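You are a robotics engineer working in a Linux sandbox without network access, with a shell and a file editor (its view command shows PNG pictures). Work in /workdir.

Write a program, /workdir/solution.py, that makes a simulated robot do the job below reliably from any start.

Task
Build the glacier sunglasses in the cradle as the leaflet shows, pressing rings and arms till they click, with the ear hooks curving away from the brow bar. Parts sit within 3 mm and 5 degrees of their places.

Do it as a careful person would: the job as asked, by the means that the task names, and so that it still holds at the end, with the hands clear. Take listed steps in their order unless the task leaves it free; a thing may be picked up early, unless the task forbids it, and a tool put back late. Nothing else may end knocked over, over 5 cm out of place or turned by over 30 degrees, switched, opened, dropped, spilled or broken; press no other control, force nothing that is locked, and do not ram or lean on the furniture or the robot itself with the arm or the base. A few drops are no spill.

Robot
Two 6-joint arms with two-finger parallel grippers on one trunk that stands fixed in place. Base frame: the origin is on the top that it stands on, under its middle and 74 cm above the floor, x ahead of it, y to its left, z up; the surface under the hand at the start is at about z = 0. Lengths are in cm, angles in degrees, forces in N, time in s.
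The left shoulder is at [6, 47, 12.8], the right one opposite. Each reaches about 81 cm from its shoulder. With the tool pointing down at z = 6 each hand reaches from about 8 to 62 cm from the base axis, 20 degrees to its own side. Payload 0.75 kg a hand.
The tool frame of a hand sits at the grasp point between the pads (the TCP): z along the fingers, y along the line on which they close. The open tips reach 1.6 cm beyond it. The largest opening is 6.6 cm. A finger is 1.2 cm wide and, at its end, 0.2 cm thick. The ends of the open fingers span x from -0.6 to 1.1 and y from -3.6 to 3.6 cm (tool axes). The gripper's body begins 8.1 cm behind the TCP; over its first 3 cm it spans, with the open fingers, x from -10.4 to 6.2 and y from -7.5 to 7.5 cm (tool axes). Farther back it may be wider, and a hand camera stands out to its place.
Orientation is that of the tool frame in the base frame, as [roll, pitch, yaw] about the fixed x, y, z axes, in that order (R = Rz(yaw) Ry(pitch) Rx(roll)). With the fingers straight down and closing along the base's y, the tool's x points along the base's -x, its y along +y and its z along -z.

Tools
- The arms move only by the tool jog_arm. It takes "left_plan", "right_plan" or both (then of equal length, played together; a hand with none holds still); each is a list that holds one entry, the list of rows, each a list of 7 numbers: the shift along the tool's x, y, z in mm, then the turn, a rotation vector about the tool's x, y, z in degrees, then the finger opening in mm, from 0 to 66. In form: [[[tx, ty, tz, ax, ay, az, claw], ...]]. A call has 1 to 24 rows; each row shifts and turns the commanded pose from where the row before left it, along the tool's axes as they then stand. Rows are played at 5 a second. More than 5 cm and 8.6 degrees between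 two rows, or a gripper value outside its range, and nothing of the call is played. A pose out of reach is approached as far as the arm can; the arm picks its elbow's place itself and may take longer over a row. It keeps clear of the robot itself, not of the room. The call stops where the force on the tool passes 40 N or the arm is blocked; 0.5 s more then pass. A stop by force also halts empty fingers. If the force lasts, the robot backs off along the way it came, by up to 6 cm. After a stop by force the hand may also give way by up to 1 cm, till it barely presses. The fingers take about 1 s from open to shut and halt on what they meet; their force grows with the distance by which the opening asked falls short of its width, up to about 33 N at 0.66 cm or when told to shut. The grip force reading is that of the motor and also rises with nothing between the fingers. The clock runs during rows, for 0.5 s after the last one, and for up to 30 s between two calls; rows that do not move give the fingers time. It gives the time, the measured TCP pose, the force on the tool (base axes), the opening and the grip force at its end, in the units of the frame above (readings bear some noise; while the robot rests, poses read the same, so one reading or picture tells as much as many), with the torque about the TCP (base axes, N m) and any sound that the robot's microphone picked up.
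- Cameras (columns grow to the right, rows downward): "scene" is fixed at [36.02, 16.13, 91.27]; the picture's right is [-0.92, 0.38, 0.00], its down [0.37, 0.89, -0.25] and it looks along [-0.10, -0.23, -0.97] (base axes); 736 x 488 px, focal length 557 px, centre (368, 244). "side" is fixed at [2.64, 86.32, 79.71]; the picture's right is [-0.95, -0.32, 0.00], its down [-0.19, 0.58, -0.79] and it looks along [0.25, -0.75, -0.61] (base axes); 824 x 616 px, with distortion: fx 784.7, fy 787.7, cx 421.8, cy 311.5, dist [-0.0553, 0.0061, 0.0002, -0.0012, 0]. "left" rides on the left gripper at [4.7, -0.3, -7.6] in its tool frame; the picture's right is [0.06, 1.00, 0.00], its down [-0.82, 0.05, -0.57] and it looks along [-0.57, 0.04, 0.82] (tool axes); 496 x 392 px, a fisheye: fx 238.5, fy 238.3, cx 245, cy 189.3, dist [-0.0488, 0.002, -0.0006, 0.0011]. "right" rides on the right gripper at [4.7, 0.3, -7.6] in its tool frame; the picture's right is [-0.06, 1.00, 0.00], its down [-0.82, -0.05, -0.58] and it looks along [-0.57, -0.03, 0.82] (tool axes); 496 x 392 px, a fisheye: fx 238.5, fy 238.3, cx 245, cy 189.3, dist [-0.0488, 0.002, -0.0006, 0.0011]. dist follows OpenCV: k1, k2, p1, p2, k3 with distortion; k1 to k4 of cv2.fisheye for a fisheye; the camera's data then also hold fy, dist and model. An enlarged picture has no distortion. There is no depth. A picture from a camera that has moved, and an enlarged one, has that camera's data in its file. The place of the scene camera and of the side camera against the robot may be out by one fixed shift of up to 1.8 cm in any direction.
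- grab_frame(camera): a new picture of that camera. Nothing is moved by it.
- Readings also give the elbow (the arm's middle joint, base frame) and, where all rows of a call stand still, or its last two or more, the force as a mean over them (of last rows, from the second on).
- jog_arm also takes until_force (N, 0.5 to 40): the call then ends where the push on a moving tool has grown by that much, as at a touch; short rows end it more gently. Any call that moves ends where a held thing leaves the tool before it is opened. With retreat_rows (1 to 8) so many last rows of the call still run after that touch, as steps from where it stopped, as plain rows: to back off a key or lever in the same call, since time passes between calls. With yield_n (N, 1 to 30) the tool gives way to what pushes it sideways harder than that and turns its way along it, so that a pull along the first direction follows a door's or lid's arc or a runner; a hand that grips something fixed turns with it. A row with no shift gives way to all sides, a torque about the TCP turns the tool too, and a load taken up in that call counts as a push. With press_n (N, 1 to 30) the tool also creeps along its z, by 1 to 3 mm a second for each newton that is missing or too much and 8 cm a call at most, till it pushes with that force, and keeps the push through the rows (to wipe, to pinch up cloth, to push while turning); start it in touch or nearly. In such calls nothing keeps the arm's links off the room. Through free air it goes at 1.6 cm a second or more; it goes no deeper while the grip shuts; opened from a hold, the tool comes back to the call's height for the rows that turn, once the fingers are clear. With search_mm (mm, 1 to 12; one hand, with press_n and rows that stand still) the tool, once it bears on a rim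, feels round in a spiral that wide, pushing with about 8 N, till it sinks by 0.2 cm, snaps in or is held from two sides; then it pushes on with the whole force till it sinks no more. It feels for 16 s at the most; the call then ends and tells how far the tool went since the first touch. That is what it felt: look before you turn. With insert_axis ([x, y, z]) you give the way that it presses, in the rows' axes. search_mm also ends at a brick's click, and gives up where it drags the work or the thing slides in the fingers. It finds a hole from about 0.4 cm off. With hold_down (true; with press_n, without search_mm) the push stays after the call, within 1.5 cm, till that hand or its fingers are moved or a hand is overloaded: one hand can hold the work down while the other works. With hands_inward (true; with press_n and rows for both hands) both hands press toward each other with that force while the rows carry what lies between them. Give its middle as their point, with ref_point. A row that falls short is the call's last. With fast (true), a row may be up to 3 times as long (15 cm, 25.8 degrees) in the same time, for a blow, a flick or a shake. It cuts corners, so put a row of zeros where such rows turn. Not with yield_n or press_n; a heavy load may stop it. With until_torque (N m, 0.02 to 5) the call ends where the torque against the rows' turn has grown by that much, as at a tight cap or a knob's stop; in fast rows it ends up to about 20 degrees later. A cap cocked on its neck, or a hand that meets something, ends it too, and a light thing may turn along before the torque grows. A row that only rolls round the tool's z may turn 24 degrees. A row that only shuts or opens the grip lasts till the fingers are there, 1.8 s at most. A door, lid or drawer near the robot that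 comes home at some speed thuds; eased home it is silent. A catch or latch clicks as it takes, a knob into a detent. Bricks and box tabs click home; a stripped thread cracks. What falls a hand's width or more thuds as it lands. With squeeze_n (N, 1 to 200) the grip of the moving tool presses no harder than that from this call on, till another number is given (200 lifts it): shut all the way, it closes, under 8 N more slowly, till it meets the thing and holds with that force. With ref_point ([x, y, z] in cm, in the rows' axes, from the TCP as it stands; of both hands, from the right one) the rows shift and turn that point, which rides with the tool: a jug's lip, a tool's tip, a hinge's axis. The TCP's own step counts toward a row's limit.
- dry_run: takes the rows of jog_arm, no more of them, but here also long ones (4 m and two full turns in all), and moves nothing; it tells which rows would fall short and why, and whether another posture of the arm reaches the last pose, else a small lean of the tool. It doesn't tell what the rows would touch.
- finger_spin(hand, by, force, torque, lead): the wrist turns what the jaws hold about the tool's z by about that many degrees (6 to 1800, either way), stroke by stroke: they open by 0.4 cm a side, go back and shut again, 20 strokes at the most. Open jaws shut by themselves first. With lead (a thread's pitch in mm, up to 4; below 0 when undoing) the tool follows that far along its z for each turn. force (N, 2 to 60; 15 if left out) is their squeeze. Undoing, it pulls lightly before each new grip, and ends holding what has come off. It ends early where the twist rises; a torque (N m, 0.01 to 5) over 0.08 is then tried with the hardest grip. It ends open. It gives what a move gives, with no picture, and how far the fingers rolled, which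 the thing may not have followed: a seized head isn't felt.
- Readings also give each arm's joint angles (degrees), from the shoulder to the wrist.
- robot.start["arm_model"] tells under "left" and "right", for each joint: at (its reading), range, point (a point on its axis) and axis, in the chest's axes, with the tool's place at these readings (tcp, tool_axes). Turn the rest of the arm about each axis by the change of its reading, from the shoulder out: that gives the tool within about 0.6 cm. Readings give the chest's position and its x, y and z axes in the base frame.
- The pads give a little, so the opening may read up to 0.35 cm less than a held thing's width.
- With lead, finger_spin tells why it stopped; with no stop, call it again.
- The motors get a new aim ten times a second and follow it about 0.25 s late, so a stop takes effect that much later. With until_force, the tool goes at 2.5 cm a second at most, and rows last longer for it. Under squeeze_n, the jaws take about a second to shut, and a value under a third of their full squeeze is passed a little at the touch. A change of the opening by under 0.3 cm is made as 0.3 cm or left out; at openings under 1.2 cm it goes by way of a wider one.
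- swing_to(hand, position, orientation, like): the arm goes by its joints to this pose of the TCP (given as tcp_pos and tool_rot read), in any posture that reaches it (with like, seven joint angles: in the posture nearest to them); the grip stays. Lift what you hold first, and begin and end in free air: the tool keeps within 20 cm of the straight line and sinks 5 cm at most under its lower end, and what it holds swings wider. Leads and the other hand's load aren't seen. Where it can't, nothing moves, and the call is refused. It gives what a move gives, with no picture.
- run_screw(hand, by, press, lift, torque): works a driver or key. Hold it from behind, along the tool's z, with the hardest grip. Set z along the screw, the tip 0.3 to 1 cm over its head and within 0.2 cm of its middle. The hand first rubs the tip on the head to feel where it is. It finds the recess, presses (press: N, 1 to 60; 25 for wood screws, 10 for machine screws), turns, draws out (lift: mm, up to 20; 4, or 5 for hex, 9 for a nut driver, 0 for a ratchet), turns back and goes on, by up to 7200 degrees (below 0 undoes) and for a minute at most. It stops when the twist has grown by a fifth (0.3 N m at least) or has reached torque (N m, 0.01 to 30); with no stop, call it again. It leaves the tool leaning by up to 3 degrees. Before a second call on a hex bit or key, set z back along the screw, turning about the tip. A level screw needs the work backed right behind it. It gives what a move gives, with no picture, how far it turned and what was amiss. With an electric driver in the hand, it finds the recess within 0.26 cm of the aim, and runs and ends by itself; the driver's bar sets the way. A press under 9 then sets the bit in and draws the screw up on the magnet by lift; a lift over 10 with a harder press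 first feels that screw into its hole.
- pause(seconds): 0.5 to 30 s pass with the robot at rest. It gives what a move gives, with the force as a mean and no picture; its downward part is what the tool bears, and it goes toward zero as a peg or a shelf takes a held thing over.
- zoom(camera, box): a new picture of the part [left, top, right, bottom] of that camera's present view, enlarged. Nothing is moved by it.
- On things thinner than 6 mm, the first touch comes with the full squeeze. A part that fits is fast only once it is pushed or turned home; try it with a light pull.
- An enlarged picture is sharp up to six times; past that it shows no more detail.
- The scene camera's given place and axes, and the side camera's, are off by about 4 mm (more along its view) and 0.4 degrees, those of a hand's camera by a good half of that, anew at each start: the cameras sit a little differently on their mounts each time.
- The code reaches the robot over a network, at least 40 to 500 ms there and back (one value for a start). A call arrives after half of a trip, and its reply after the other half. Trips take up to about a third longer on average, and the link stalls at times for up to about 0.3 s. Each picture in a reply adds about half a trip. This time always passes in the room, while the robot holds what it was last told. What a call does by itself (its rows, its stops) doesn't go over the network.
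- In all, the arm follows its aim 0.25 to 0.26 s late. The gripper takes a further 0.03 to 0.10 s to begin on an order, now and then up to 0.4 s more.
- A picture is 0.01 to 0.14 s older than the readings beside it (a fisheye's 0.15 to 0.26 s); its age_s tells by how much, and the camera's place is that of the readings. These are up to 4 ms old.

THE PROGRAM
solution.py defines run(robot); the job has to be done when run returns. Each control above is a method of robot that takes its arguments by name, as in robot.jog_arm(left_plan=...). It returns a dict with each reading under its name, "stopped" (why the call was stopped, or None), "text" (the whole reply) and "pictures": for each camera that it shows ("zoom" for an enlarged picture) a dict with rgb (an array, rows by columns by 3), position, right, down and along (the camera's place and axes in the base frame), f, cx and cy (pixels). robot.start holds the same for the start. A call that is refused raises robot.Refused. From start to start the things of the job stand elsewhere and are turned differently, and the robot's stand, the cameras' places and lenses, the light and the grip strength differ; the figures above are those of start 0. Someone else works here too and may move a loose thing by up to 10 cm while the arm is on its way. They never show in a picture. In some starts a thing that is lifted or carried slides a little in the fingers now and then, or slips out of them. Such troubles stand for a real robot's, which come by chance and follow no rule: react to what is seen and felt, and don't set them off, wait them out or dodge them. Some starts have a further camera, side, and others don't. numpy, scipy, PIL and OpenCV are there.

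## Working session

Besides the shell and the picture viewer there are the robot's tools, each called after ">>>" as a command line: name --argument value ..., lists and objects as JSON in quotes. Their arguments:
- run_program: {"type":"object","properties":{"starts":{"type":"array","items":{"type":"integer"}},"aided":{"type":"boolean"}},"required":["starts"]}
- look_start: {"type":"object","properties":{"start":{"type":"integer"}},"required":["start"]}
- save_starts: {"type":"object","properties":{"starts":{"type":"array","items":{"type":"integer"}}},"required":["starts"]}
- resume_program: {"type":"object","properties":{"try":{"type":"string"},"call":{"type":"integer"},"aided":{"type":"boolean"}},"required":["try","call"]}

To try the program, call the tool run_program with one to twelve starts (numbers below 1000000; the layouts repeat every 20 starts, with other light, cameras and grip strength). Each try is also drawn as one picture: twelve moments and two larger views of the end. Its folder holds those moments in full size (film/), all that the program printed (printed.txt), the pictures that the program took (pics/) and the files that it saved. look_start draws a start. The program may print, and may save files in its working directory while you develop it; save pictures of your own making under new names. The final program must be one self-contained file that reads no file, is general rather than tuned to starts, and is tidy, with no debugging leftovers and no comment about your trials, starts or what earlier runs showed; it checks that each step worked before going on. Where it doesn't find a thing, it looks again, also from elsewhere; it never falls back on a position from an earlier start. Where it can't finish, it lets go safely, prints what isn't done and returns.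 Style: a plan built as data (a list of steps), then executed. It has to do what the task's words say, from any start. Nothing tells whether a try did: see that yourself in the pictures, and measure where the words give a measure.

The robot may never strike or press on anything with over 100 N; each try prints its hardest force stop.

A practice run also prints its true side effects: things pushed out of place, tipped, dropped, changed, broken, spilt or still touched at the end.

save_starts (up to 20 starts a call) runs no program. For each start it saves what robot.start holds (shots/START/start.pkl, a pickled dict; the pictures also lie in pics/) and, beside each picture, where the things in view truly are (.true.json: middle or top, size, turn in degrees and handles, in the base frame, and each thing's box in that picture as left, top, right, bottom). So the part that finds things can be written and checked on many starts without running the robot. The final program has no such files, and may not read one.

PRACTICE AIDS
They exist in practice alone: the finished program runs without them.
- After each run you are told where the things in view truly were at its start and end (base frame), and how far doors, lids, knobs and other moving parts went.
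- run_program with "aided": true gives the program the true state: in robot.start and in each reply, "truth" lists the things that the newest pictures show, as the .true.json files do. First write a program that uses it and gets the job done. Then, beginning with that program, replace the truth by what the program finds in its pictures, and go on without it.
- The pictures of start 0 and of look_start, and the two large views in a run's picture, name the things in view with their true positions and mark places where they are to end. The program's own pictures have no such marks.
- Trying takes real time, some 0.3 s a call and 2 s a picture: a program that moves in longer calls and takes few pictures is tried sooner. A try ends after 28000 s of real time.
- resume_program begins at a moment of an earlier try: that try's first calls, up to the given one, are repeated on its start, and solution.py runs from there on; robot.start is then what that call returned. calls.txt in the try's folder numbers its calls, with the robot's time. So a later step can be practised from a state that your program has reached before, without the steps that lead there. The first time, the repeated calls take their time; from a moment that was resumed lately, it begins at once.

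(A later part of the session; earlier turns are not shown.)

```bash
cd /workdir && grep -v "look@\|cand" runs/014_start0/dev.txt | cut -c1-170 | sed -n 8,175p | grep -v "=behold.* frame" | awk 'NR>12'
```

```text
#### left arm @170 t=270
 =first_leg@170 arm 0.1 left w0.4/0 goal
 =first_leg@170 arm 0.7 left w0.4/28 goal
 =first_leg@170 arm 0.1 left w0.4/0 goal
grip@172 arm [9.71 2.99 0.58 | -1.4 0.2 -0.1]
 =behold@181 arm [9.73 3.03 0.59 | -0.9 0.0 -1.1] TRUE [9.7 3.1 6.4] yaw 0.0 tilt 1 MINE [9.74 3.12 6.34]
 =behold@186 arm [9.76 3.01 0.64 | -1.0 -0.3 -2.2] TRUE [9.7 3.1 6.4] yaw 0.0 tilt 1 MINE [9.73 3.11 6.39]
 =sink@189 0.18 lead 0.02 F[ 2. -3. -2.] w1.78 clicks 0
 =grip@191 [-0.03 0.10 -0.05 | -0.0 -0.0 0.1] F[ 15. -18.   2.] w0.32 clicks 0
 =behold@199 arm [0.04 -0.01 4.94 | 179.8 5.7 1.8] TRUE [ 9.8  2.9 10.2] yaw -2.0 tilt 2 MINE [ 9.87  2.92 10.3 ]
 =behold@203 arm [-0.05 -0.00 4.90 | 179.8 5.8 2.7] TRUE [ 0.5  7.2 11.6] yaw 4.0 tilt 1 MINE [ 0.59  7.2  11.81]
 =behold@213 arm [0.01 0.01 4.92 | 179.7 5.0 1.6] TRUE [ 0.5  7.1 11.1] yaw 5.0 tilt 2 MINE [ 0.58  7.09 11.34]
 =behold@220 arm [0.01 0.01 4.94 | 179.7 5.0 1.4] TRUE [0.6 7.  9.7] yaw 4.0 tilt 1 MINE [0.64 7.04 9.86]
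 =line_up@220 2 [0.03 -0.01 1.04 | 0.0 -0.1 -0.0]
 =sink@226 1.44 lead 0.64 F[ 1. -3. 14.] w0.32 clicks 0
 =touch_down@226 0.64 [0.10 -0.14 0.17 | -0.3 -0.3 0.0] F[ 1. -3. 14.] w0.32 clicks 0
 =press@227 0.22 F[ 1. -1. 14.] w0.32 clicks 1
let_go@228 left
 =behold@239 arm [0.80 7.02 0.41 | 0.1 0.1 0.1] TRUE [0.8 6.9 8.8] yaw 4.0 tilt 0 MINE [0.71 6.94 8.8 ]
DONE left arm [0.80 7.02 0.41 | 0.1 0.1 0.1] TRUE [0.8 6.9 8.8] yaw 4.0 tilt 0 MINE [0.71 6.94 8.8 ]
#### right arm @239 t=380
 =first_leg@239 arm 0.3 right w0.4/15 goal
PRINT 239 right arm: there is no free way for the left hand
recover@239 arm
search@240 arm
PRINT 240 right arm: there is no free way for the left hand
recover@240 arm
search@241 arm
examine@252 arm [ 9.67 -2.94  6.45]
 =examine@268 True [9.69 -2.98 0.66 | 0.1 -2.0 -178.2] TRUE [ 9.7 -2.9  6.4] yaw 0.0 tilt 1 MINE [ 9.68 -2.86  6.41]
 =first_leg@268 arm 0.3 right w0.4/15 goal
grip@268 arm [9.69 -2.98 0.66 | 0.1 -2.0 -178.2]
 =behold@274 arm [9.71 -3.02 0.67 | 0.2 -1.9 -179.1] TRUE [ 9.7 -2.9  6.4] yaw 0.0 tilt 1 MINE [ 9.7  -2.9   6.42]
 =behold@280 arm [9.76 -3.00 0.69 | 1.3 -2.0 -177.9] TRUE [ 9.7 -2.9  6.4] yaw 0.0 tilt 1 MINE [ 9.67 -2.88  6.44]
 =sink@286 0.34 lead 0.17 F[2. 4. 4.] w1.81 clicks 1
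 =grip@289 [-0.08 0.01 0.11 | -0.1 -0.3 0.2] F[4. 9. 6.] w0.32 clicks 1
 =behold@301 arm [1.08 -0.04 4.76 | -178.6 1.5 20.9] TRUE [ 9.9 -2.8  9.8] yaw 2.0 tilt 1 MINE [ 9.83 -2.77  9.94]
 =behold@305 arm [1.01 -0.04 4.76 | -178.6 1.0 19.9] TRUE [ 1.  -7.1 11.8] yaw -1.0 tilt 3 MINE [ 0.84 -7.18 11.97]
 =behold@314 arm [1.25 -0.02 4.75 | 178.4 -0.9 -24.0] TRUE [ 0.9 -7.2 11.1] yaw -1.0 tilt 3 MINE [ 0.84 -7.26 11.25]
 =behold@324 arm [1.27 -0.02 4.77 | 178.2 -1.1 -24.7] TRUE [ 0.9 -7.2  9.7] yaw 0.0 tilt 1 MINE [ 0.87 -7.19  9.86]
 =line_up@324 2 [0.01 0.02 1.04 | 0.2 -0.4 0.3]
 =sink@330 1.44 lead 0.49 F[ 2.  4. 11.] w0.32 clicks 2
 =touch_down@330 0.49 [-0.17 -0.15 0.03 | -0.3 0.1 0.2] F[ 2.  4. 11.] w0.32 clicks 2
let_go@331 right
 =behold@342 arm [0.78 -7.08 0.43 | 0.7 0.4 179.3] TRUE [ 1.  -7.   8.8] yaw 0.0 tilt 0 MINE [ 0.99 -7.09  8.82]
DONE right arm [0.78 -7.08 0.43 | 0.7 0.4 179.3] TRUE [ 1.  -7.   8.8] yaw 0.0 tilt 0 MINE [ 0.99 -7.09  8.82]
#### left shield @342 t=560
 =first_leg@342 shield 4.0 right w0.9/52 goal
 =first_leg@342 shield 2.5 right w0.9/40 goal
 =first_leg@342 shield 2.5 right w0.9/40 goal
grip@344 shield [7.82 -7.73 0.60 | -0.2 0.1 143.7]
 =behold@352 shield [7.87 -7.72 0.61 | -0.5 -0.2 143.9] TRUE [ 7.8 -7.7  2.1] yaw -36.0 tilt 0 MINE [ 7.86 -7.72  2.11]
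 =behold@360 shield [7.88 -7.73 0.60 | -1.0 0.0 144.0] TRUE [ 7.8 -7.7  2.1] yaw -36.0 tilt 0 MINE [ 7.86 -7.72  2.1 ]
 =sink@364 0.21 lead 0.29 F[14. 10. -1.] w2.11 clicks 2
 =grip@367 [-0.16 -0.00 0.06 | 0.3 0.2 -0.1] F[9. 6. 0.] w0.85 clicks 2
 =behold@375 shield [1.64 -0.01 2.69 | -0.2 -139.5 -0.2] TRUE [ 7.9 -7.6  4.8] yaw -36.0 tilt 1 MINE [ 7.92 -7.56  4.72]
PRINT 375 left shield: there is no free way for the right hand
recover@375 shield
 =first_leg@376 shield 5.2 right w0.8/41 halt [-12.00 -6.00 0.00 | 0.0 0.0 120.0]
 =behold@382 shield [1.65 -0.01 2.68 | -0.2 -138.7 -0.0] TRUE [-12.   -5.7   5. ] yaw -60.0 tilt 2 MINE [-12.07  -5.82   5.11]
 =behold@386 shield [1.65 -0.00 2.70 | 0.1 -138.2 0.5] TRUE [-12.   -5.8   2.8] yaw -60.0 tilt 2 MINE [-12.07  -5.95   2.81]
 =behold@391 shield [1.66 -0.01 2.70 | 0.1 -137.6 0.3] TRUE [-12.   -5.9   1.8] yaw -60.0 tilt 2 MINE [-12.09  -6.1    1.74]
 =line_up@391 1 [-0.06 0.14 0.24 | 0.4 0.6 0.0]
 =sink@394 0.64 lead 0.48 F[ 1.  0. 10.] w0.85 clicks 2
 =touch_down@394 0.48 [0.08 -0.02 -0.02 | 0.3 0.1 -0.5] F[ 1.  0. 10.] w0.85 clicks 2
let_go@395 right
 =behold@403 shield [-11.94 -5.93 0.01 | 0.5 -0.8 119.4] TRUE [-11.9  -5.7   1.5] yaw -61.0 tilt 0 MINE [-11.94  -5.95   1.51]
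 =first_leg@403 shield 0.8 left w0.9/28 goal
grip@405 shield [-11.94 -5.93 0.01 | 0.5 -0.8 119.4]
 =behold@410 shield [-11.96 -5.90 -0.01 | -1.0 -0.0 119.6] TRUE [-11.9  -5.7   1.5] yaw -61.0 tilt 0 MINE [-11.98  -5.89   1.49]
 =behold@415 shield [-11.96 -5.85 0.00 | -1.9 0.4 119.5] TRUE [-11.9  -5.7   1.5] yaw -61.0 tilt 0 MINE [-11.99  -5.82   1.5 ]
 =sink@419 0.31 lead 0.07 F[-1.  5.  2.] w2.09 clicks 2
 =grip@421 [-0.28 0.08 0.16 | 0.2 -0.7 0.3] F[-2.  8.  1.] w0.87 clicks 2
 =behold@431 shield [1.46 0.01 2.82 | 174.1 0.7 -43.4] TRUE [-11.8  -5.6   4. ] yaw -61.0 tilt 1 MINE [-11.82  -5.66   3.89]
 =behold@436 shield [1.46 0.01 2.80 | 174.4 0.6 -42.6] TRUE [ 0.6  7.2 17.8] yaw 2.0 tilt 3 MINE [ 0.31  7.25 17.91]
 =behold@445 shield [1.45 0.00 2.90 | 173.7 0.3 -46.9] TRUE [ 1.   7.1 17.5] yaw 2.0 tilt 3 MINE [ 0.82  7.16 17.59]
 =behold@454 shield [1.45 -0.00 2.91 | -173.7 -0.1 46.9] TRUE [ 0.8  7.1 16.4] yaw 2.0 tilt 0 MINE [ 0.65  7.12 16.44]
 =line_up@454 2 [0.02 0.00 11.11 | 0.3 0.1 0.2]
 =sink@460 2.50 lead 0.31 F[-1. -1.  4.] w0.87 clicks 2
 =behold@463 shield [1.46 -0.01 2.88 | -173.7 0.0 46.9] TRUE [ 0.8  7.1 13.7] yaw 2.0 tilt 1 MINE [ 0.64  7.12 13.76]
 =sink@468 2.50 lead 0.06 F[ 0. -1.  3.] w0.87 clicks 2
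 =behold@471 shield [1.46 -0.01 2.86 | -173.7 0.2 46.3] TRUE [ 0.8  7.  11. ] yaw 2.0 tilt 1 MINE [ 0.7   7.07 11.07]
 =sink@475 2.50 lead 0.17 F[-1. -1.  5.] w0.87 clicks 2
 =behold@478 shield [1.46 -0.01 2.85 | -173.9 0.2 45.6] TRUE [0.9 7.  8.5] yaw 2.0 tilt 1 MINE [0.73 7.02 8.53]
 =sink@482 2.41 lead -0.00 F[ 1. -1.  3.] w0.87 clicks 2
 =behold@485 shield [1.46 -0.02 2.83 | -173.9 0.3 44.6] TRUE [0.9 6.9 6. ] yaw 2.0 tilt 1 MINE [0.76 6.97 6.05]
 =sink@490 1.12 lead 0.52 F[-0. -0. 11.] w0.87 clicks 2
 =touch_down@490 0.52 [-0.20 0.12 -0.01 | 1.4 1.6 2.4] F[-0. -0. 11.] w0.87 clicks 2
let_go@491 left
 =behold@501 shield [0.07 -0.03 0.83 | 1.6 -0.7 -177.2] TRUE [1.  6.9 5.3] yaw 2.0 tilt 0 MINE [0.84 6.9  5.42]
DONE left shield [0.07 -0.03 0.83 | 1.6 -0.7 -177.2] TRUE [1.  6.9 5.3] yaw 2.0 tilt 0 MINE [0.84 6.9  5.42]
#### right shield @501 t=815
 =first_leg@501 shield 3.1 right w0.9/20 goal
grip@505 shield [5.84 -12.51 0.60 | -0.5 -0.2 31.2]
 =behold@510 shield [5.84 -12.55 0.61 | -1.1 -0.4 31.4] TRUE [  5.7 -12.5   2.1] yaw 211.0 tilt 0 MINE [  5.82 -12.52   2.11]
 =behold@518 shield [5.85 -12.57 0.64 | -1.4 -0.3 31.1] TRUE [  5.7 -12.5   2.1] yaw 211.0 tilt 0 MINE [  5.83 -12.53   2.14]
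 =sink@523 0.26 lead 0.11 F[15. 15. -2.] w1.34 clicks 2
 =grip@525 [0.07 0.01 0.00 | -0.0 -0.1 -0.1] F[ 6.  7. -1.] w0.88 clicks 2
 =behold@533 shield [-0.84 -0.01 3.66 | -0.1 160.5 -0.4] TRUE [  5.7 -12.5   4.6] yaw 211.0 tilt 1 MINE [  5.85 -12.51   4.58]
 =behold@538 shield [-0.84 -0.04 3.65 | -0.3 160.4 0.5] TRUE [ 0.5 -7.2 19.2] yaw 179.0 tilt 1 MINE [ 0.59 -7.18 19.2 ]
 =behold@549 shield [-0.83 -0.00 3.62 | 0.2 160.2 -0.7] TRUE [ 0.8 -7.1 17.6] yaw 179.0 tilt 0 MINE [ 0.84 -7.08 17.64]
 =behold@557 shield [-0.82 0.01 3.60 | 0.5 160.5 -0.9] TRUE [ 0.7 -7.2 16.4] yaw 180.0 tilt 0 MINE [ 0.68 -7.17 16.46]
 =behold@565 shield [-0.81 0.00 3.59 | 0.5 160.3 -0.8] TRUE [ 0.8 -7.3 16.3] yaw 180.0 tilt 1 MINE [ 0.78 -7.22 16.4 ]
 =behold@571 shield [-0.81 0.01 3.60 | 0.5 160.4 -0.9] TRUE [ 0.8 -7.2 16.4] yaw 180.0 tilt 0 MINE [ 0.78 -7.15 16.48]
 =line_up@571 2 [0.01 0.02 11.14 | 0.0 0.0 -0.4]
 =sink@577 2.50 lead -0.43 F[14. 17.  4.] w0.87 clicks 2
 =behold@580 shield [-0.80 0.01 3.61 | 0.5 160.7 -0.9] TRUE [ 0.7 -7.1 13.9] yaw 180.0 tilt 1 MINE [ 0.71 -7.09 13.98]
 =sink@585 2.50 lead 0.41 F[10. 13.  4.] w0.87 clicks 2
 =behold@588 shield [-0.81 0.01 3.62 | 0.6 160.7 -0.8] TRUE [ 0.7 -7.1 11.5] yaw 180.0 tilt 0 MINE [ 0.72 -7.11 11.48]
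 =sink@592 2.50 lead 0.17 F[ 9. 10.  2.] w0.87 clicks 2
 =behold@595 shield [-0.82 0.01 3.63 | 0.5 160.6 -0.9] TRUE [ 0.7 -7.2  8.9] yaw 180.0 tilt 0 MINE [ 0.71 -7.17  8.93]
 =sink@598 2.50 lead 0.73 F[2. 4. 5.] w0.87 clicks 2
PRINT 598 right shield: the shield sticks
recover@598 shield
 =first_leg@608 shield 0.6 right w0.9/19 goal
 =behold@614 shield [-0.83 0.01 3.64 | 0.5 160.5 -1.0] TRUE [ 0.7 -7.3 19.4] yaw 181.0 tilt 1 MINE [ 0.76 -7.37 19.41]
PRINT 616 right shield: a pose is out of reach
recover@616 shield
 =first_leg@617 shield 1.4 right w0.9/19 goal
 =behold@624 shield [-0.82 0.01 3.65 | 0.8 160.8 -1.1] TRUE [ 1.6 -6.5 18.8] yaw 8.0 tilt 1 MINE [ 2.03 -6.57 18.86]
 =behold@633 shield [-0.82 0.01 3.61 | 0.7 160.3 -1.0] TRUE [ 1.3 -5.1 18.7] yaw 8.0 tilt 5 MINE [ 1.48 -5.18 18.85]
 =behold@641 shield [-0.79 0.01 3.59 | 0.7 160.4 -0.9] TRUE [ 1.6 -5.4 17.1] yaw 8.0 tilt 5 MINE [ 1.77 -5.54 17.22]
PRINT 641 right shield: the arm is not where it was
recover@641 shield
 =first_leg@647 shield 0.5 right w0.9/20 goal
 =behold@653 shield [-0.80 0.01 3.60 | 0.8 160.5 -1.0] TRUE [ 1.8 -5.4 19.9] yaw 8.0 tilt 5 MINE [ 2.29 -5.46 20.02]
 =behold@663 shield [-0.81 0.01 3.59 | 0.8 160.3 -0.9] TRUE [ 2.  -7.6 17.8] yaw 7.0 tilt 5 MINE [ 2.07 -7.74 17.93]
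 =behold@674 shield [-0.79 0.01 3.58 | 0.7 160.4 -1.0] TRUE [ 1.1 -9.9 16.6] yaw 17.0 tilt 13 MINE [ 1.18 -9.99 16.73]
 =behold@680 shield [-0.79 0.01 3.57 | 0.7 160.3 -1.0] TRUE [  0.8 -10.2  16.6] yaw 20.0 tilt 13 MINE [  0.9  -10.27  16.77]
 =behold@686 shield [-0.79 0.02 3.56 | 0.8 160.2 -1.0] TRUE [  0.9 -10.1  16.7] yaw 24.0 tilt 12 MINE [  0.95 -10.15  16.86]
 =behold@692 shield [-0.79 0.02 3.56 | 0.8 160.2 -1.0] TRUE [  0.8 -10.   16.9] yaw 27.0 tilt 12 MINE [  0.91 -10.04  17.01]
 =behold@698 shield [-0.79 0.02 3.57 | 0.9 160.2 -1.0] TRUE [ 0.9 -9.8 16.7] yaw 28.0 tilt 10 MINE [ 0.94 -9.85 16.87]
PRINT 698 right shield: the shield does not come into line
recover@698 shield
 =first_leg@707 shield 0.5 right w0.9/20 goal
 =behold@713 shield [-0.79 0.02 3.58 | 0.9 160.4 -1.1] TRUE [ 0.8 -9.9 19.7] yaw 29.0 tilt 10 MINE [ 0.85 -9.96 19.83]
 =behold@722 shield [-0.80 0.02 3.60 | 1.1 160.4 -1.2] TRUE [ 0.9 -9.8 18.1] yaw 29.0 tilt 10 MINE [ 0.93 -9.88 18.18]
 =behold@730 shield [-0.78 0.02 3.58 | 1.1 160.4 -1.2] TRUE [  1.  -10.3  16.4] yaw 31.0 tilt 12 MINE [  1.02 -10.37  16.56]
 =behold@739 shield [-0.78 0.02 3.58 | 1.2 160.4 -1.0] TRUE [  0.9 -10.5  16.6] yaw 34.0 tilt 12 MINE [  0.95 -10.53  16.72]
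 =behold@745 shield [-0.79 0.02 3.58 | 1.1 160.3 -1.1] TRUE [  0.9 -10.6  16.5] yaw 35.0 tilt 11 MINE [  0.91 -10.62  16.59]
 =line_up@745 2 [0.04 0.02 11.08 | -0.1 -0.1 -0.2]
 =sink@749 2.50 lead 0.72 F[ 1.  2. 12.] w0.87 clicks 2
PRINT 749 right shield: the shield sticks
recover@749 shield
 =first_leg@759 shield 0.5 right w0.9/20 goal
 =behold@763 shield [-0.80 0.04 3.61 | 1.3 160.6 -1.9] TRUE [  1.1 -10.7  18.9] yaw 35.0 tilt 11 MINE [  1.1  -10.74  18.98]
 =behold@772 shield [-0.78 0.03 3.58 | 1.1 160.4 -1.5] TRUE [  2.  -10.7  17.6] yaw 37.0 tilt 12 MINE [  2.01 -10.76  17.77]
 =behold@779 shield [-0.78 0.03 3.57 | 1.0 160.3 -1.4] TRUE [  0.9 -10.6  16.8] yaw 38.0 tilt 11 MINE [  0.92 -10.69  16.97]
 =behold@787 shield [-0.78 0.03 3.55 | 1.0 160.3 -1.4] TRUE [  0.6 -10.5  17.2] yaw 39.0 tilt 11 MINE [  0.65 -10.56  17.34]
```

View /workdir/runs/014_start0/film.png

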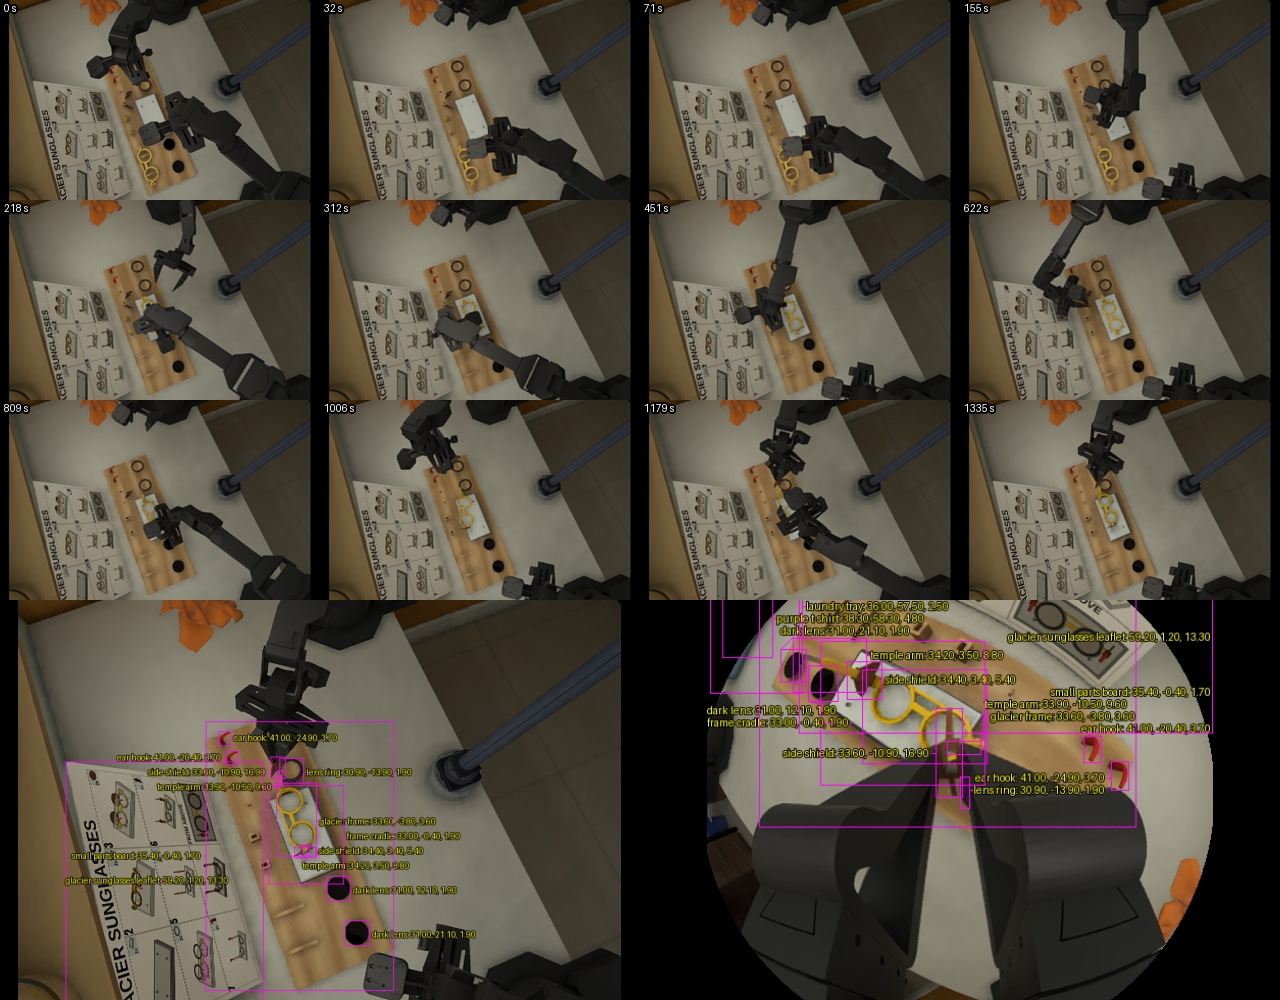

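```bash
cd /workdir && for s in 0 10 3 7; do echo $s $(stat -c %y runs/014_start$s/state_*.pkl | sort | sed -n '1p;$p' | cut -c12-19) $(stat -c %y runs/014_start$s/dev.txt | cut -c12-19); done; grep "DONE\|PRINT\|####" runs/014_start0/dev.txt runs/014_start10/dev.txt runs/014_start7/dev.txt -h | cut -c1-170; du -sh runs; df -h /workdir | tail -1
```

```text
0 10:44:34 11:00:06 11:14:25
10 10:44:39 10:57:12 11:05:09
3 10:44:44 11:22:49 11:28:09
7 10:44:34 10:58:58 11:40:40
#### frame @101 t=159
DONE frame [-0.06 -0.04 2.64 | 0.1 -0.2 0.9] TRUE [0.  0.  3.2] yaw 1.0 tilt 0 MINE [-0.06 -0.04  3.24]
#### left arm @170 t=270
DONE left arm [0.80 7.02 0.41 | 0.1 0.1 0.1] TRUE [0.8 6.9 8.8] yaw 4.0 tilt 0 MINE [0.71 6.94 8.8 ]
#### right arm @239 t=380
PRINT 239 right arm: there is no free way for the left hand
PRINT 240 right arm: there is no free way for the left hand
DONE right arm [0.78 -7.08 0.43 | 0.7 0.4 179.3] TRUE [ 1.  -7.   8.8] yaw 0.0 tilt 0 MINE [ 0.99 -7.09  8.82]
#### left shield @342 t=560
PRINT 375 left shield: there is no free way for the right hand
DONE left shield [0.07 -0.03 0.83 | 1.6 -0.7 -177.2] TRUE [1.  6.9 5.3] yaw 2.0 tilt 0 MINE [0.84 6.9  5.42]
#### right shield @501 t=815
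PRINT 598 right shield: the shield sticks
PRINT 616 right shield: a pose is out of reach
PRINT 641 right shield: the arm is not where it was
PRINT 698 right shield: the shield does not come into line
PRINT 749 right shield: the shield sticks
PRINT 806 right shield: the shield does not come into line
PRINT 806 Giving up: the right shield could not be fitted. Not done: right shield, left hook, right hook.
#### frame @103 t=167
PRINT 130 frame: the frame slipped out of the left hand
DONE frame [-0.02 0.02 2.65 | -0.0 -0.3 -0.1] TRUE [0.  0.1 3.2] yaw 0.0 tilt 0 MINE [-0.03  0.02  3.25]
#### left arm @233 t=397
DONE left arm [0.79 7.05 0.43 | 0.1 0.3 0.1] TRUE [0.9 7.  8.8] yaw 4.0 tilt 0 MINE [0.93 7.11 8.79]
#### right arm @340 t=592
DONE right arm [0.77 -7.08 0.43 | -0.0 0.4 -0.5] TRUE [ 0.9 -6.9  8.8] yaw -2.0 tilt 0 MINE [ 0.91 -7.07  8.81]
#### left shield @418 t=718
PRINT 494 left shield: the shield sticks
PRINT 518 left shield: a pose is out of reach
PRINT 534 left shield: something holds the right hand up
PRINT 539 left shield: the shield is not where it was
PRINT 551 left shield: something holds the right hand up
PRINT 564 left shield: something holds the right hand up
PRINT 564 Giving up: the left shield could not be fitted. Not done: left shield, right shield, left hook, right hook.
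#### frame @102 t=165
DONE frame [-0.02 -0.03 2.65 | 0.0 -0.3 0.4] TRUE [0.  0.  3.2] yaw 0.0 tilt 0 MINE [-0.03 -0.03  3.25]
#### left arm @171 t=290
DONE left arm [0.80 7.04 0.44 | 0.0 0.2 0.3] TRUE [0.8 7.  8.8] yaw 4.0 tilt 0 MINE [0.81 6.98 8.84]
#### right arm @245 t=414
DONE right arm [0.80 -7.05 0.45 | -0.0 0.2 -0.8] TRUE [ 0.9 -7.   8.8] yaw -4.0 tilt 0 MINE [ 0.9  -7.13  8.83]
#### left shield @325 t=546
DONE left shield [0.02 -0.04 0.85 | -0.5 0.0 -179.0] TRUE [0.9 6.9 5.3] yaw 3.0 tilt 0 MINE [0.86 6.9  5.6 ]
#### right shield @443 t=758
PRINT 443 right shield: there is no free way for the left hand
PRINT 633 right shield: the shield is not in its place
PRINT 864 right shield: a shield is not to be found
PRINT 1101 right shield: a shield is not to be found
PRINT 1298 right shield: a shield is not to be found
PRINT 1508 right shield: a shield is not to be found
PRINT 1508 Giving up: the right shield could not be fitted. Not done: right shield, left hook, right hook.
1.1G	runs
/dev/vda        252G  2.9G   79G   4% /
```

```bash
cd /workdir && grep -v "cand" runs/014_start10/dev.txt | cut -c1-200 | awk '/#### frame/,/#### left arm/' | head -90
```

```text
#### frame @103 t=167
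 =first_leg@103 frame 1.4 left w5.5/0 goal
grip@105 frame [8.55 16.44 1.74 | -0.4 -0.1 -0.1]
  look@110 t=180 0.3s l[0.15 -0.07 0.07 | 0.1 0.1 0.1] bo169/235 ar18/20 fr253/297
 =behold@110 frame [8.51 16.48 1.59 | -0.2 0.4 0.0] TRUE [ 8.5 16.5  2.1] yaw 0.0 tilt 0 MINE [ 8.52 16.48  2.19]
  look@117 t=195 0.3s l[-0.00 -0.01 0.04 | 0.0 -0.1 0.1] bo183/250 ar16/21 fr250/300
 =behold@117 frame [8.52 16.48 1.55 | -0.2 0.2 -0.0] TRUE [ 8.5 16.5  2.1] yaw 0.0 tilt 0 MINE [ 8.52 16.48  2.15]
 =sink@119 0.20 lead -0.02 F[ 1. -1.  5.] w6.59 clicks 0
 =grip@121 [0.01 -0.02 0.07 | 0.1 0.1 0.1] F[ 2. -1.  7.] w5.43 clicks 0
  look@129 t=212 0.3s l[0.06 -0.01 0.08 | -0.0 -0.1 -0.0] bo159/213 ar14/21 ar7/10 fr220/282
 =behold@129 frame [-3.57 0.02 1.50 | 127.1 126.6 0.6] TRUE [ 8.5 16.5  3.7] yaw 0.0 tilt 0 MINE [ 8.51 16.54  3.66]
PRINT 130 frame: the frame slipped out of the left hand
recover@130 frame
search@131 frame
  look@138 t=226 0.5s l[-0.63 -0.17 -0.10 | 0.2 1.7 -0.1] r[0.16 -0.00 -0.03 | -0.0 -0.2 0.1] bo133/261 ar12/16 ar11/13 ho9/10 ho11/12 sh15/15 sh15/16
examine@138 frame [ 8.2  17.37  2.18]
  look@144 t=239 0.1s l[0.15 -0.03 0.04 | -0.0 -0.2 -0.1] bo72/102 ar7/10 ar8/11
  look@147 t=240 0.1s l[0.09 0.01 0.04 | 0.0 -0.1 0.0] bo124/209 ar8/11 ar9/11
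  look@151 t=248 0.0s l[0.13 -0.05 -0.06 | 0.6 0.1 0.0] bo49/70 ar1/17
  look@154 t=250 0.1s l[0.12 -0.03 -0.07 | 0.0 -0.2 -0.1] bo120/179 ar2/18
 =examine@154 True [8.14 17.52 1.62 | 0.2 -0.1 -0.8] TRUE [ 8.1 17.5  2.1] yaw -1.0 tilt 0 MINE [ 8.14 17.52  2.22]
 =first_leg@154 frame 1.4 left w5.5/0 goal
grip@154 frame [8.14 17.52 1.62 | 0.2 -0.1 -0.8]
  look@160 t=262 0.2s l[0.08 0.03 0.07 | 0.2 -0.0 0.1] bo178/246 ar15/18 fr245/306
 =behold@160 frame [8.15 17.52 1.53 | -0.2 0.7 -0.9] TRUE [ 8.1 17.5  2.1] yaw -1.0 tilt 0 MINE [ 8.16 17.52  2.13]
  look@166 t=272 0.3s l[0.00 -0.02 0.02 | 0.0 0.0 0.0] bo200/265 ar14/18 sh11/11 fr241/299
 =behold@166 frame [8.17 17.51 1.51 | -0.3 0.3 -0.8] TRUE [ 8.1 17.5  2.1] yaw -1.0 tilt 0 MINE [ 8.17 17.51  2.11]
 =sink@170 0.28 lead -0.02 F[ 2. -1.  5.] w6.59 clicks 0
 =grip@172 [-0.03 0.06 0.14 | -0.2 0.2 0.1] F[ 2. -1.  6.] w5.43 clicks 0
  look@180 t=295 0.3s l[0.00 0.04 0.04 | -0.0 -0.1 -0.0] bo158/220 ar13/19 ar8/10 fr203/273
 =behold@180 frame [-3.57 -0.02 1.45 | 126.5 127.5 1.5] TRUE [ 8.3 17.4  3.8] yaw -1.0 tilt 1 MINE [ 8.32 17.4   3.72]
  look@185 t=301 0.3s l[0.18 -0.09 -0.16 | 0.2 0.1 0.1] bo213/316 ar19/22 ho13/14 ho13/13 sh10/10 sh17/22 fr256/291
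 =behold@185 frame [-3.55 -0.02 1.45 | 126.3 127.2 0.9] TRUE [-0.2  0.3  7.1] yaw 0.0 tilt 1 MINE [-0.13  0.25  7.22]
  look@195 t=321 0.6s l[0.01 -0.07 0.03 | -0.3 -0.1 -0.0] r[0.18 0.16 -0.11 | 0.5 -0.4 0.1] bo494/664 ar29/32 ho14/14 ho15/15 sh15/15 sh36/41 fr599/667 ar10/11
 =behold@195 frame [-3.56 -0.02 1.46 | 126.4 127.3 0.2] TRUE [0.  0.  5.1] yaw 0.0 tilt 1 MINE [0.01 0.03 5.18]
  look@207 t=354 0.6s l[0.02 -0.02 0.02 | -0.2 -0.0 -0.0] r[0.05 -0.01 0.03 | -0.0 -0.0 0.0] bo388/518 ar18/21 ho15/16 ho14/14 sh16/16 sh21/21 fr573/646
 =behold@207 frame [-3.56 -0.02 1.48 | 126.6 127.6 0.1] TRUE [0.  0.1 4. ] yaw 0.0 tilt 1 MINE [-0.    0.07  4.02]
  look@217 t=379 0.6s l[-0.00 0.01 0.01 | -0.0 0.1 -0.0] r[0.02 0.01 0.00 | -0.0 -0.1 -0.0] bo361/498 ar21/23 ho15/16 ho14/14 sh15/15 sh21/21 fr579/655
 =behold@217 frame [-3.56 -0.02 1.50 | 126.7 127.7 -0.1] TRUE [0.  0.  4.1] yaw 0.0 tilt 0 MINE [-0.01 -0.02  4.19]
 =line_up@217 2 [-0.01 -0.01 0.99 | 0.1 -0.0 -0.1]
 =sink@222 1.39 lead 0.52 F[-0.  1.  4.] w5.43 clicks 0
 =touch_down@222 0.52 [0.01 -0.03 0.28 | -0.2 -0.2 -0.1] F[-0.  1.  4.] w5.43 clicks 0
let_go@223 left
  look@233 t=397 0.5s l[0.01 -0.00 -0.07 | 0.3 0.0 0.1] r[0.01 -0.05 0.05 | -0.1 -0.0 -0.0] bo503/757 ar41/42 ho24/24 ho18/18 sh26/26 sh36/39 fr408/462 ar34/35
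 =behold@233 frame [-0.02 0.02 2.65 | -0.0 -0.3 -0.1] TRUE [0.  0.1 3.2] yaw 0.0 tilt 0 MINE [-0.03  0.02  3.25]
DONE frame [-0.02 0.02 2.65 | -0.0 -0.3 -0.1] TRUE [0.  0.1 3.2] yaw 0.0 tilt 0 MINE [-0.03  0.02  3.25]
#### left arm @233 t=397
```

```bash
cd /workdir && cat trace.py && python trace.py 014_start3 right 667 676 && python trace.py 014_start3 right 723 730 && python trace.py 014_start3 right 802 814 && python trace.py 014_start0 right 571 599
```

```text
from dev import *
import sys
R=replies(sys.argv[1]); h=sys.argv[2]; a,b=map(int,sys.argv[3:5]); aim=read_pose(R[0],h); ch=Chain(R[0],h); prev=aim; pa=aim; q=np.radians(R[0][h+'_joint angles'])[JOINTS]
for n,(name,kw,r) in enumerate(R[1:],1):
    if name!='jog_arm' or h+'_plan' not in kw: continue
    for row in kw[h+'_plan'][0]: aim=aim@twist(np.r_[np.array(row[:3])/10,np.radians(row[3:6])])
    T=read_pose(r,h); q0=q; q=ch.inverse(T,q); u=ch.inverse(aim,q)
    rad=unit(np.r_[(T[:3,3]-ch.points[1])[:2],0]); B=np.array([rad,np.cross(Z,rad),Z]); f=lambda v,k=1:' '.join(f'%6.{k}f'%x for x in v)
    if a<=n<=b: print('%3d r%2d'%(n,len(kw[h+'_plan'][0])),'daim',f(B@(aim[:3,3]-pa[:3,3])*10),'| dq',f(B@(T[:3,3]-prev[:3,3])*10),'| lag',f(np.degrees(u-q),2),'| F',f(B@r[h+'_ft_force'],0),'w',r[h+'_grip_width'],r['stopped'] or '', [l for l in r['text'].split('\n') if 'sound' in l.lower() or 'click' in l] or '')
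    prev=T; pa=aim
    if r['stopped']: aim=T
668 r 4 daim    0.0   -0.1   -2.5 | dq   -0.4   -0.2   -2.8 | lag  -0.04   0.06  -0.27   0.14   0.07   0.16 | F      1     -1      2 w 0.84  
669 r 4 daim   -0.0    0.0   -2.5 | dq    0.6    0.1   -0.9 | lag  -0.01   0.01   0.02  -0.04  -0.02   0.36 | F      6     -0      3 w 0.84  
670 r 4 daim   -0.0    0.0   -2.5 | dq    0.2   -0.0   -1.3 | lag   0.00   0.04   0.15  -0.06  -0.07   0.40 | F      4      0      3 w 0.84  
671 r 4 daim   -0.0    0.0   -2.5 | dq   -1.1   -0.1   -5.7 | lag   0.01   0.10  -0.49  -0.22   0.25   0.57 | F      8     -1      4 w 0.84  
672 r 4 daim   -0.0    0.0   -2.5 | dq    0.4   -0.1    0.1 | lag   0.00   0.15  -0.14  -0.03   0.03   0.30 | F      2     -1      2 w 0.84  
673 r 4 daim   -0.0    0.0   -2.5 | dq   -0.3   -0.0   -2.4 | lag  -0.00   0.18  -0.12   0.06  -0.08   0.22 | F      3     -1      2 w 0.84  
674 r 4 daim   -0.0    0.0   -2.5 | dq    0.4    0.4   -1.0 | lag  -0.01   0.22  -0.02  -0.10  -0.06   0.49 | F      4     -0      4 w 0.84  
675 r 4 daim   -0.0    0.0   -2.5 | dq    0.0   -1.2   -1.8 | lag  -0.00   0.28   0.06   0.42  -0.05  -0.34 | F     -6      1      0 w 0.84  
676 r 3 daim   -0.0    0.0    3.5 | dq   -1.0    0.1   -0.7 | lag  -0.03   0.14  -0.25   0.61  -0.11  -0.60 | F    -12      1     -3 w 0.84  
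724 r 4 daim   -0.0   -0.0   -2.5 | dq   -0.5    0.2   -3.8 | lag  -0.18  -0.04  -0.19   0.50   0.15  -0.18 | F      9     -1      3 w 0.84  
725 r 4 daim   -0.0   -0.0   -2.5 | dq   -0.1    0.2    0.0 | lag  -0.13   0.02   0.12   0.39  -0.23  -0.06 | F      4      0      2 w 0.84  
726 r 4 daim   -0.0   -0.1   -2.5 | dq    0.3    0.1    0.0 | lag  -0.15   0.08   0.46   0.51  -0.47  -0.23 | F      2      1      2 w 0.84  
727 r 4 daim   -0.0   -0.1   -2.5 | dq    0.2   -0.2   -2.7 | lag  -0.14   0.09   0.36   0.42  -0.28  -0.20 | F      4     -2      3 w 0.84  
728 r 4 daim   -0.0   -0.1   -2.5 | dq   -0.2    0.0   -2.3 | lag  -0.14   0.15   0.30   0.41  -0.27  -0.19 | F      5     -1      5 w 0.84  
729 r 4 daim   -0.0   -0.1   -2.5 | dq    0.4   -0.0    0.0 | lag  -0.15   0.18   0.68   0.57  -0.51  -0.32 | F      1     -0      4 w 0.84  
730 r 4 daim    0.0    0.1    5.5 | dq   -1.2    0.4   -1.6 | lag  -0.14   0.04  -0.28   0.12   0.07   0.13 | F    -10      3     -3 w 0.84  
803 r 4 daim   -0.0   -0.0   -2.5 | dq   -0.6    0.1   -3.4 | lag  -0.15   0.29   0.06   0.58  -0.20  -0.16 | F      5     -1      4 w 0.84  
804 r 4 daim   -0.0   -0.0   -2.5 | dq    0.5   -0.2   -0.8 | lag  -0.13   0.32   0.25   0.51  -0.21  -0.03 | F      2     -1      4 w 0.84  
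805 r 4 daim   -0.0   -0.0   -2.5 | dq   -0.0   -0.1   -2.6 | lag  -0.14   0.36   0.15   0.59  -0.08  -0.09 | F      2      0      4 w 0.84  
806 r 4 daim   -0.0   -0.0   -2.5 | dq   -1.2    0.4   -4.5 | lag  -0.14   0.49  -0.40   0.31   0.12   0.20 | F      4     -0      3 w 0.84  
807 r 4 daim   -0.0   -0.0   -2.5 | dq    0.5   -0.1    0.0 | lag  -0.13   0.51   0.00   0.44  -0.16   0.03 | F      1     -0      4 w 0.84  
808 r 4 daim   -0.0   -0.0   -2.5 | dq    0.5    0.2   -1.1 | lag  -0.14   0.50   0.25   0.46  -0.28  -0.08 | F      1     -1      4 w 0.84  
809 r 4 daim   -0.0   -0.0   -2.5 | dq    0.0   -0.3   -3.3 | lag  -0.13   0.49   0.11   0.44  -0.11  -0.08 | F      2     -0      3 w 0.84  
810 r 4 daim   -0.0   -0.0   -2.5 | dq   -0.0   -0.2   -2.8 | lag  -0.12   0.49   0.06   0.40  -0.04   0.05 | F      2     -1      4 w 0.84  
811 r 4 daim   -0.0   -0.0   -2.5 | dq   -0.1    0.0   -2.1 | lag  -0.12   0.54   0.05   0.41  -0.08   0.02 | F      1     -0      3 w 0.84  
812 r 4 daim   -0.0   -0.0   -2.5 | dq    0.1    0.3   -1.9 | lag  -0.11   0.56   0.08   0.23  -0.11   0.21 | F      1      1      4 w 0.84  
813 r 4 daim   -0.0   -0.0   -2.5 | dq    0.8   -0.1   -1.0 | lag  -0.11   0.64   0.04  -0.05   0.24   0.26 | F      4     -1      6 w 0.84  
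814 r 3 daim   -0.0    0.0    3.7 | dq   -0.0    0.1    0.0 | lag  -0.10   0.46  -0.34  -0.46   0.65   0.58 | F      1      0      2 w 0.84  
574 r11 daim   -0.0   -0.1   -8.0 | dq    0.2    0.3   -8.5 | lag  -0.05  -1.39   1.26  -0.04  -0.73  -0.18 | F     17     -2      5 w 0.87  
575 r10 daim   -0.0   -0.1   -8.0 | dq    0.1   -0.0  -10.6 | lag   0.00  -1.52   0.94  -0.17  -0.46  -0.29 | F     25     -2      4 w 0.87  
576 r 7 daim   -0.0   -0.0   -4.9 | dq    0.1    0.4   -4.1 | lag  -0.04  -1.40   0.90  -0.19  -0.37  -0.43 | F     23     -2      4 w 0.87  
577 r 2 daim   -0.0   -0.0   -1.0 | dq   -0.5   -0.1   -2.0 | lag  -0.02  -1.36   0.63  -0.19  -0.27  -0.37 | F     22     -1      4 w 0.87  
581 r10 daim   -0.1   -0.0   -8.0 | dq   -0.4   -0.2   -9.0 | lag  -0.02  -1.34   0.40  -0.15  -0.12  -0.42 | F     24     -1      4 w 0.87  
582 r10 daim   -0.1   -0.0   -8.0 | dq    0.0    0.3   -7.3 | lag  -0.05  -1.41   0.65  -0.17  -0.30  -0.49 | F     23     -2      4 w 0.87  
583 r10 daim   -0.1   -0.0   -8.0 | dq   -0.6   -0.0   -4.4 | lag  -0.01  -1.15   0.89  -0.25  -0.65  -0.09 | F     18     -2      3 w 0.87  
584 r 5 daim    0.0   -0.0   -3.9 | dq    0.2    0.1   -3.2 | lag  -0.02  -1.18   1.08  -0.27  -0.79  -0.18 | F     11     -1      2 w 0.87  
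585 r 2 daim   -0.0   -0.0   -1.0 | dq    0.6   -0.0   -0.3 | lag  -0.01  -1.16   1.20  -0.31  -0.72  -0.22 | F     16     -1      4 w 0.87  
589 r10 daim   -0.1   -0.0   -8.0 | dq   -0.4   -0.3   -6.5 | lag   0.00  -0.98   1.19  -0.25  -0.80  -0.33 | F     14     -2      4 w 0.87  
590 r10 daim   -0.1   -0.0   -8.0 | dq   -0.5   -0.2   -8.7 | lag  -0.01  -0.80   0.78  -0.16  -0.48   0.01 | F     15     -1      3 w 0.87  
591 r10 daim   -0.1   -0.0   -8.0 | dq   -0.2   -0.1   -6.4 | lag  -0.00  -0.62   0.80  -0.13  -0.54  -0.03 | F     13     -1      3 w 0.87  
592 r 5 daim   -0.0   -0.0   -3.2 | dq   -0.3   -0.1   -3.7 | lag   0.02  -0.54   0.57  -0.15  -0.37  -0.12 | F     13     -1      2 w 0.87  
596 r10 daim    0.0    0.0   -8.0 | dq    0.6    0.3   -4.3 | lag  -0.02  -0.29   0.87  -0.17  -0.57  -0.16 | F      5     -0      2 w 0.87  
597 r10 daim   -0.0    0.0   -8.0 | dq   -0.2   -0.1   -7.2 | lag   0.01  -0.05   0.63  -0.17  -0.39  -0.32 | F      8     -1      3 w 0.87  
598 r10 daim   -0.0    0.0   -8.0 | dq    0.6    0.2   -5.1 | lag   0.02   0.30   0.63  -0.24  -0.32  -0.29 | F      4      0      5 w 0.87  
```

```bash
cd /workdir && grep -v "cand" runs/014_start7/dev.txt | cut -c1-200 | awk '/#### right shield/,/search@63[0-9]/' | grep -v look@ | tail -42; grep -v "cand\|look@" runs/014_start10/dev.txt | cut -c1-200 | awk '/#### left shield/,/PRINT 518/' | tail -16
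```

```text
PRINT 443 right shield: there is no free way for the left hand
recover@443 shield
search@444 shield
examine@458 shield [ 14.73 -11.81   0.76]
 =examine@475 True [13.31 -11.42 0.69 | 75.6 50.5 42.8] TRUE [ 14.5 -12.1   0.5] yaw 151.0 tilt 90 MINE [ 14.62 -12.15   0.74]
 =first_leg@475 shield 9.6 right nipw1.4/90 meet w0.9/52
grip@475 shield [13.31 -11.42 0.69 | 75.6 50.5 42.8]
 =behold@481 shield [13.34 -11.41 0.62 | 75.6 50.4 42.8] TRUE [ 14.5 -12.1   0.5] yaw 151.0 tilt 90 MINE [ 14.65 -12.14   0.67]
 =behold@486 shield [13.34 -11.42 0.59 | 75.4 50.5 42.6] TRUE [ 14.5 -12.1   0.5] yaw 151.0 tilt 90 MINE [ 14.65 -12.15   0.64]
 =sink@492 0.37 lead 0.41 F[4. 4. 9.] w2.59 clicks 2
 =grip@495 [0.01 0.02 0.08 | 0.0 0.2 0.3] F[-6. -4.  3.] w1.37 clicks 2
 =behold@505 shield [-0.65 -0.02 1.62 | -68.3 68.3 -69.1] TRUE [ 14.6 -12.1   2.8] yaw 152.0 tilt 90 MINE [ 14.71 -12.16   2.86]
pass_on@505 right
 =behold@511 shield [-0.65 -0.01 1.60 | -67.4 67.7 -69.7] TRUE [-14.2   0.9  15.4] yaw -1.0 tilt 66 MINE [-14.24   0.84  15.51]
grip@511 shield [-13.04 0.18 14.90 | 67.1 -57.7 -133.3]
 =behold@517 shield [-0.65 -0.00 1.61 | -67.6 67.2 -70.3] TRUE [-14.2   0.9  15.5] yaw -1.0 tilt 66 MINE [-14.32   0.76  15.54]
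 =behold@525 shield [-0.64 0.02 1.63 | -67.8 67.1 -70.5] TRUE [-14.3   0.8  15.6] yaw -1.0 tilt 66 MINE [-14.38   0.77  15.71]
 =sink@530 0.15 lead 0.35 F[-1.  4.  3.] w2.04 clicks 2
 =grip@533 [-0.04 0.10 -0.04 | -0.3 0.1 -0.6] F[-1.  6.  0.] w0.89 clicks 2
let_go@533 right
 =behold@540 shield [1.93 -0.07 2.44 | -0.4 -127.9 -1.5] TRUE [-14.3   0.7  15.8] yaw 0.0 tilt 65 MINE [-14.18   0.69  15.92]
 =first_leg@540 shield 1.1 left w0.9/52 goal
 =behold@549 shield [1.93 -0.05 2.43 | -0.1 -127.0 -1.3] TRUE [ 0.6 -7.2 19.1] yaw 179.0 tilt 1 MINE [ 0.41 -7.22 19.31]
 =behold@560 shield [1.87 -0.03 2.56 | 0.1 -127.8 -0.8] TRUE [ 0.9 -7.2 17.1] yaw 178.0 tilt 1 MINE [ 0.84 -7.28 17.19]
 =behold@571 shield [1.82 -0.02 2.54 | 0.2 -127.7 -0.5] TRUE [ 0.7 -7.1 16.4] yaw 178.0 tilt 0 MINE [ 0.65 -7.12 16.5 ]
 =behold@583 shield [1.82 -0.02 2.55 | 0.1 -127.7 -0.5] TRUE [ 0.7 -7.1 16.5] yaw 178.0 tilt 0 MINE [ 0.68 -7.18 16.6 ]
 =line_up@583 2 [0.02 0.01 11.25 | 0.1 0.1 0.6]
 =sink@592 2.50 lead 0.25 F[ 1. -6.  4.] w0.89 clicks 2
 =behold@595 shield [1.83 -0.01 2.57 | 0.2 -127.0 0.1] TRUE [ 0.7 -7.1 13.8] yaw 178.0 tilt 0 MINE [ 0.67 -7.19 13.87]
 =sink@599 2.50 lead 0.22 F[-0.  2.  2.] w0.89 clicks 2
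 =behold@602 shield [1.84 -0.01 2.56 | 0.1 -126.2 0.0] TRUE [ 0.7 -7.1 11.2] yaw 178.0 tilt 0 MINE [ 0.67 -7.19 11.29]
 =sink@606 2.50 lead 0.14 F[-1. -0.  3.] w0.89 clicks 2
 =behold@609 shield [1.85 -0.01 2.52 | -0.1 -125.2 -0.3] TRUE [ 0.7 -7.2  8.7] yaw 178.0 tilt 0 MINE [ 0.66 -7.23  8.78]
 =sink@614 2.50 lead -0.02 F[-0.  2.  3.] w0.89 clicks 2
 =behold@617 shield [1.87 -0.01 2.47 | 0.1 -123.9 -0.2] TRUE [ 0.8 -7.2  6. ] yaw 178.0 tilt 0 MINE [ 0.66 -7.21  6.09]
 =sink@622 1.14 lead 0.52 F[-2.  1.  6.] w0.89 clicks 2
 =touch_down@622 0.52 [-0.07 -0.07 0.01 | -0.3 3.3 2.3] F[-2.  1.  6.] w0.89 clicks 2
let_go@623 left
 =behold@633 shield [-0.12 -0.05 0.82 | -0.1 3.8 1.8] TRUE [ 0.8 -7.2  5.3] yaw 177.0 tilt 0 MINE [ 0.68 -7.22  5.36]
PRINT 633 right shield: the shield is not in its place
recover@633 shield
search@634 shield
 =behold@448 shield [1.84 0.01 3.10 | 0.1 -139.5 0.4] TRUE [  6.6 -10.8   4.5] yaw 268.0 tilt 0 MINE [  6.62 -11.05   4.54]
 =behold@453 shield [1.86 0.01 3.08 | -0.1 -140.0 0.3] TRUE [ 0.5  7.5 19. ] yaw 182.0 tilt 0 MINE [ 0.38  7.39 19.12]
 =behold@464 shield [1.82 0.01 3.15 | -0.0 -139.6 0.6] TRUE [ 0.9  7.2 17.6] yaw 182.0 tilt 0 MINE [ 0.89  7.14 17.65]
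 =behold@473 shield [1.83 0.00 3.16 | -0.3 -139.6 0.6] TRUE [ 0.7  7.2 16.4] yaw 182.0 tilt 1 MINE [ 0.64  7.15 16.49]
 =line_up@473 2 [-0.03 -0.02 11.15 | -0.0 -0.3 -0.3]
 =sink@480 2.50 lead -0.36 F[ 6. 25.  2.] w0.89 clicks 2
 =behold@483 shield [1.84 0.01 3.12 | -0.3 -139.5 0.6] TRUE [ 0.6  7.1 14.1] yaw 182.0 tilt 1 MINE [ 0.49  7.12 14.16]
 =sink@487 2.50 lead 0.16 F[ 3. 11. -1.] w0.89 clicks 2
 =behold@490 shield [1.85 0.01 3.09 | -0.2 -139.3 0.5] TRUE [ 0.6  7.  11.6] yaw 182.0 tilt 1 MINE [ 0.59  7.08 11.67]
 =sink@494 2.50 lead 0.75 F[ 4. 13.  2.] w0.89 clicks 2
PRINT 494 left shield: the shield sticks
recover@494 shield
 =first_leg@502 shield 0.4 right w0.9/41 goal
 =behold@507 shield [1.82 0.06 3.09 | -0.3 -140.2 2.1] TRUE [ 0.6  6.8 18.5] yaw 183.0 tilt 3 MINE [ 0.53  6.76 18.61]
 =behold@518 shield [1.77 0.07 3.16 | -0.2 -142.1 2.4] TRUE [ 0.7  7.2 17.5] yaw 183.0 tilt 2 MINE [ 0.59  7.21 17.55]
PRINT 518 left shield: a pose is out of reach
```

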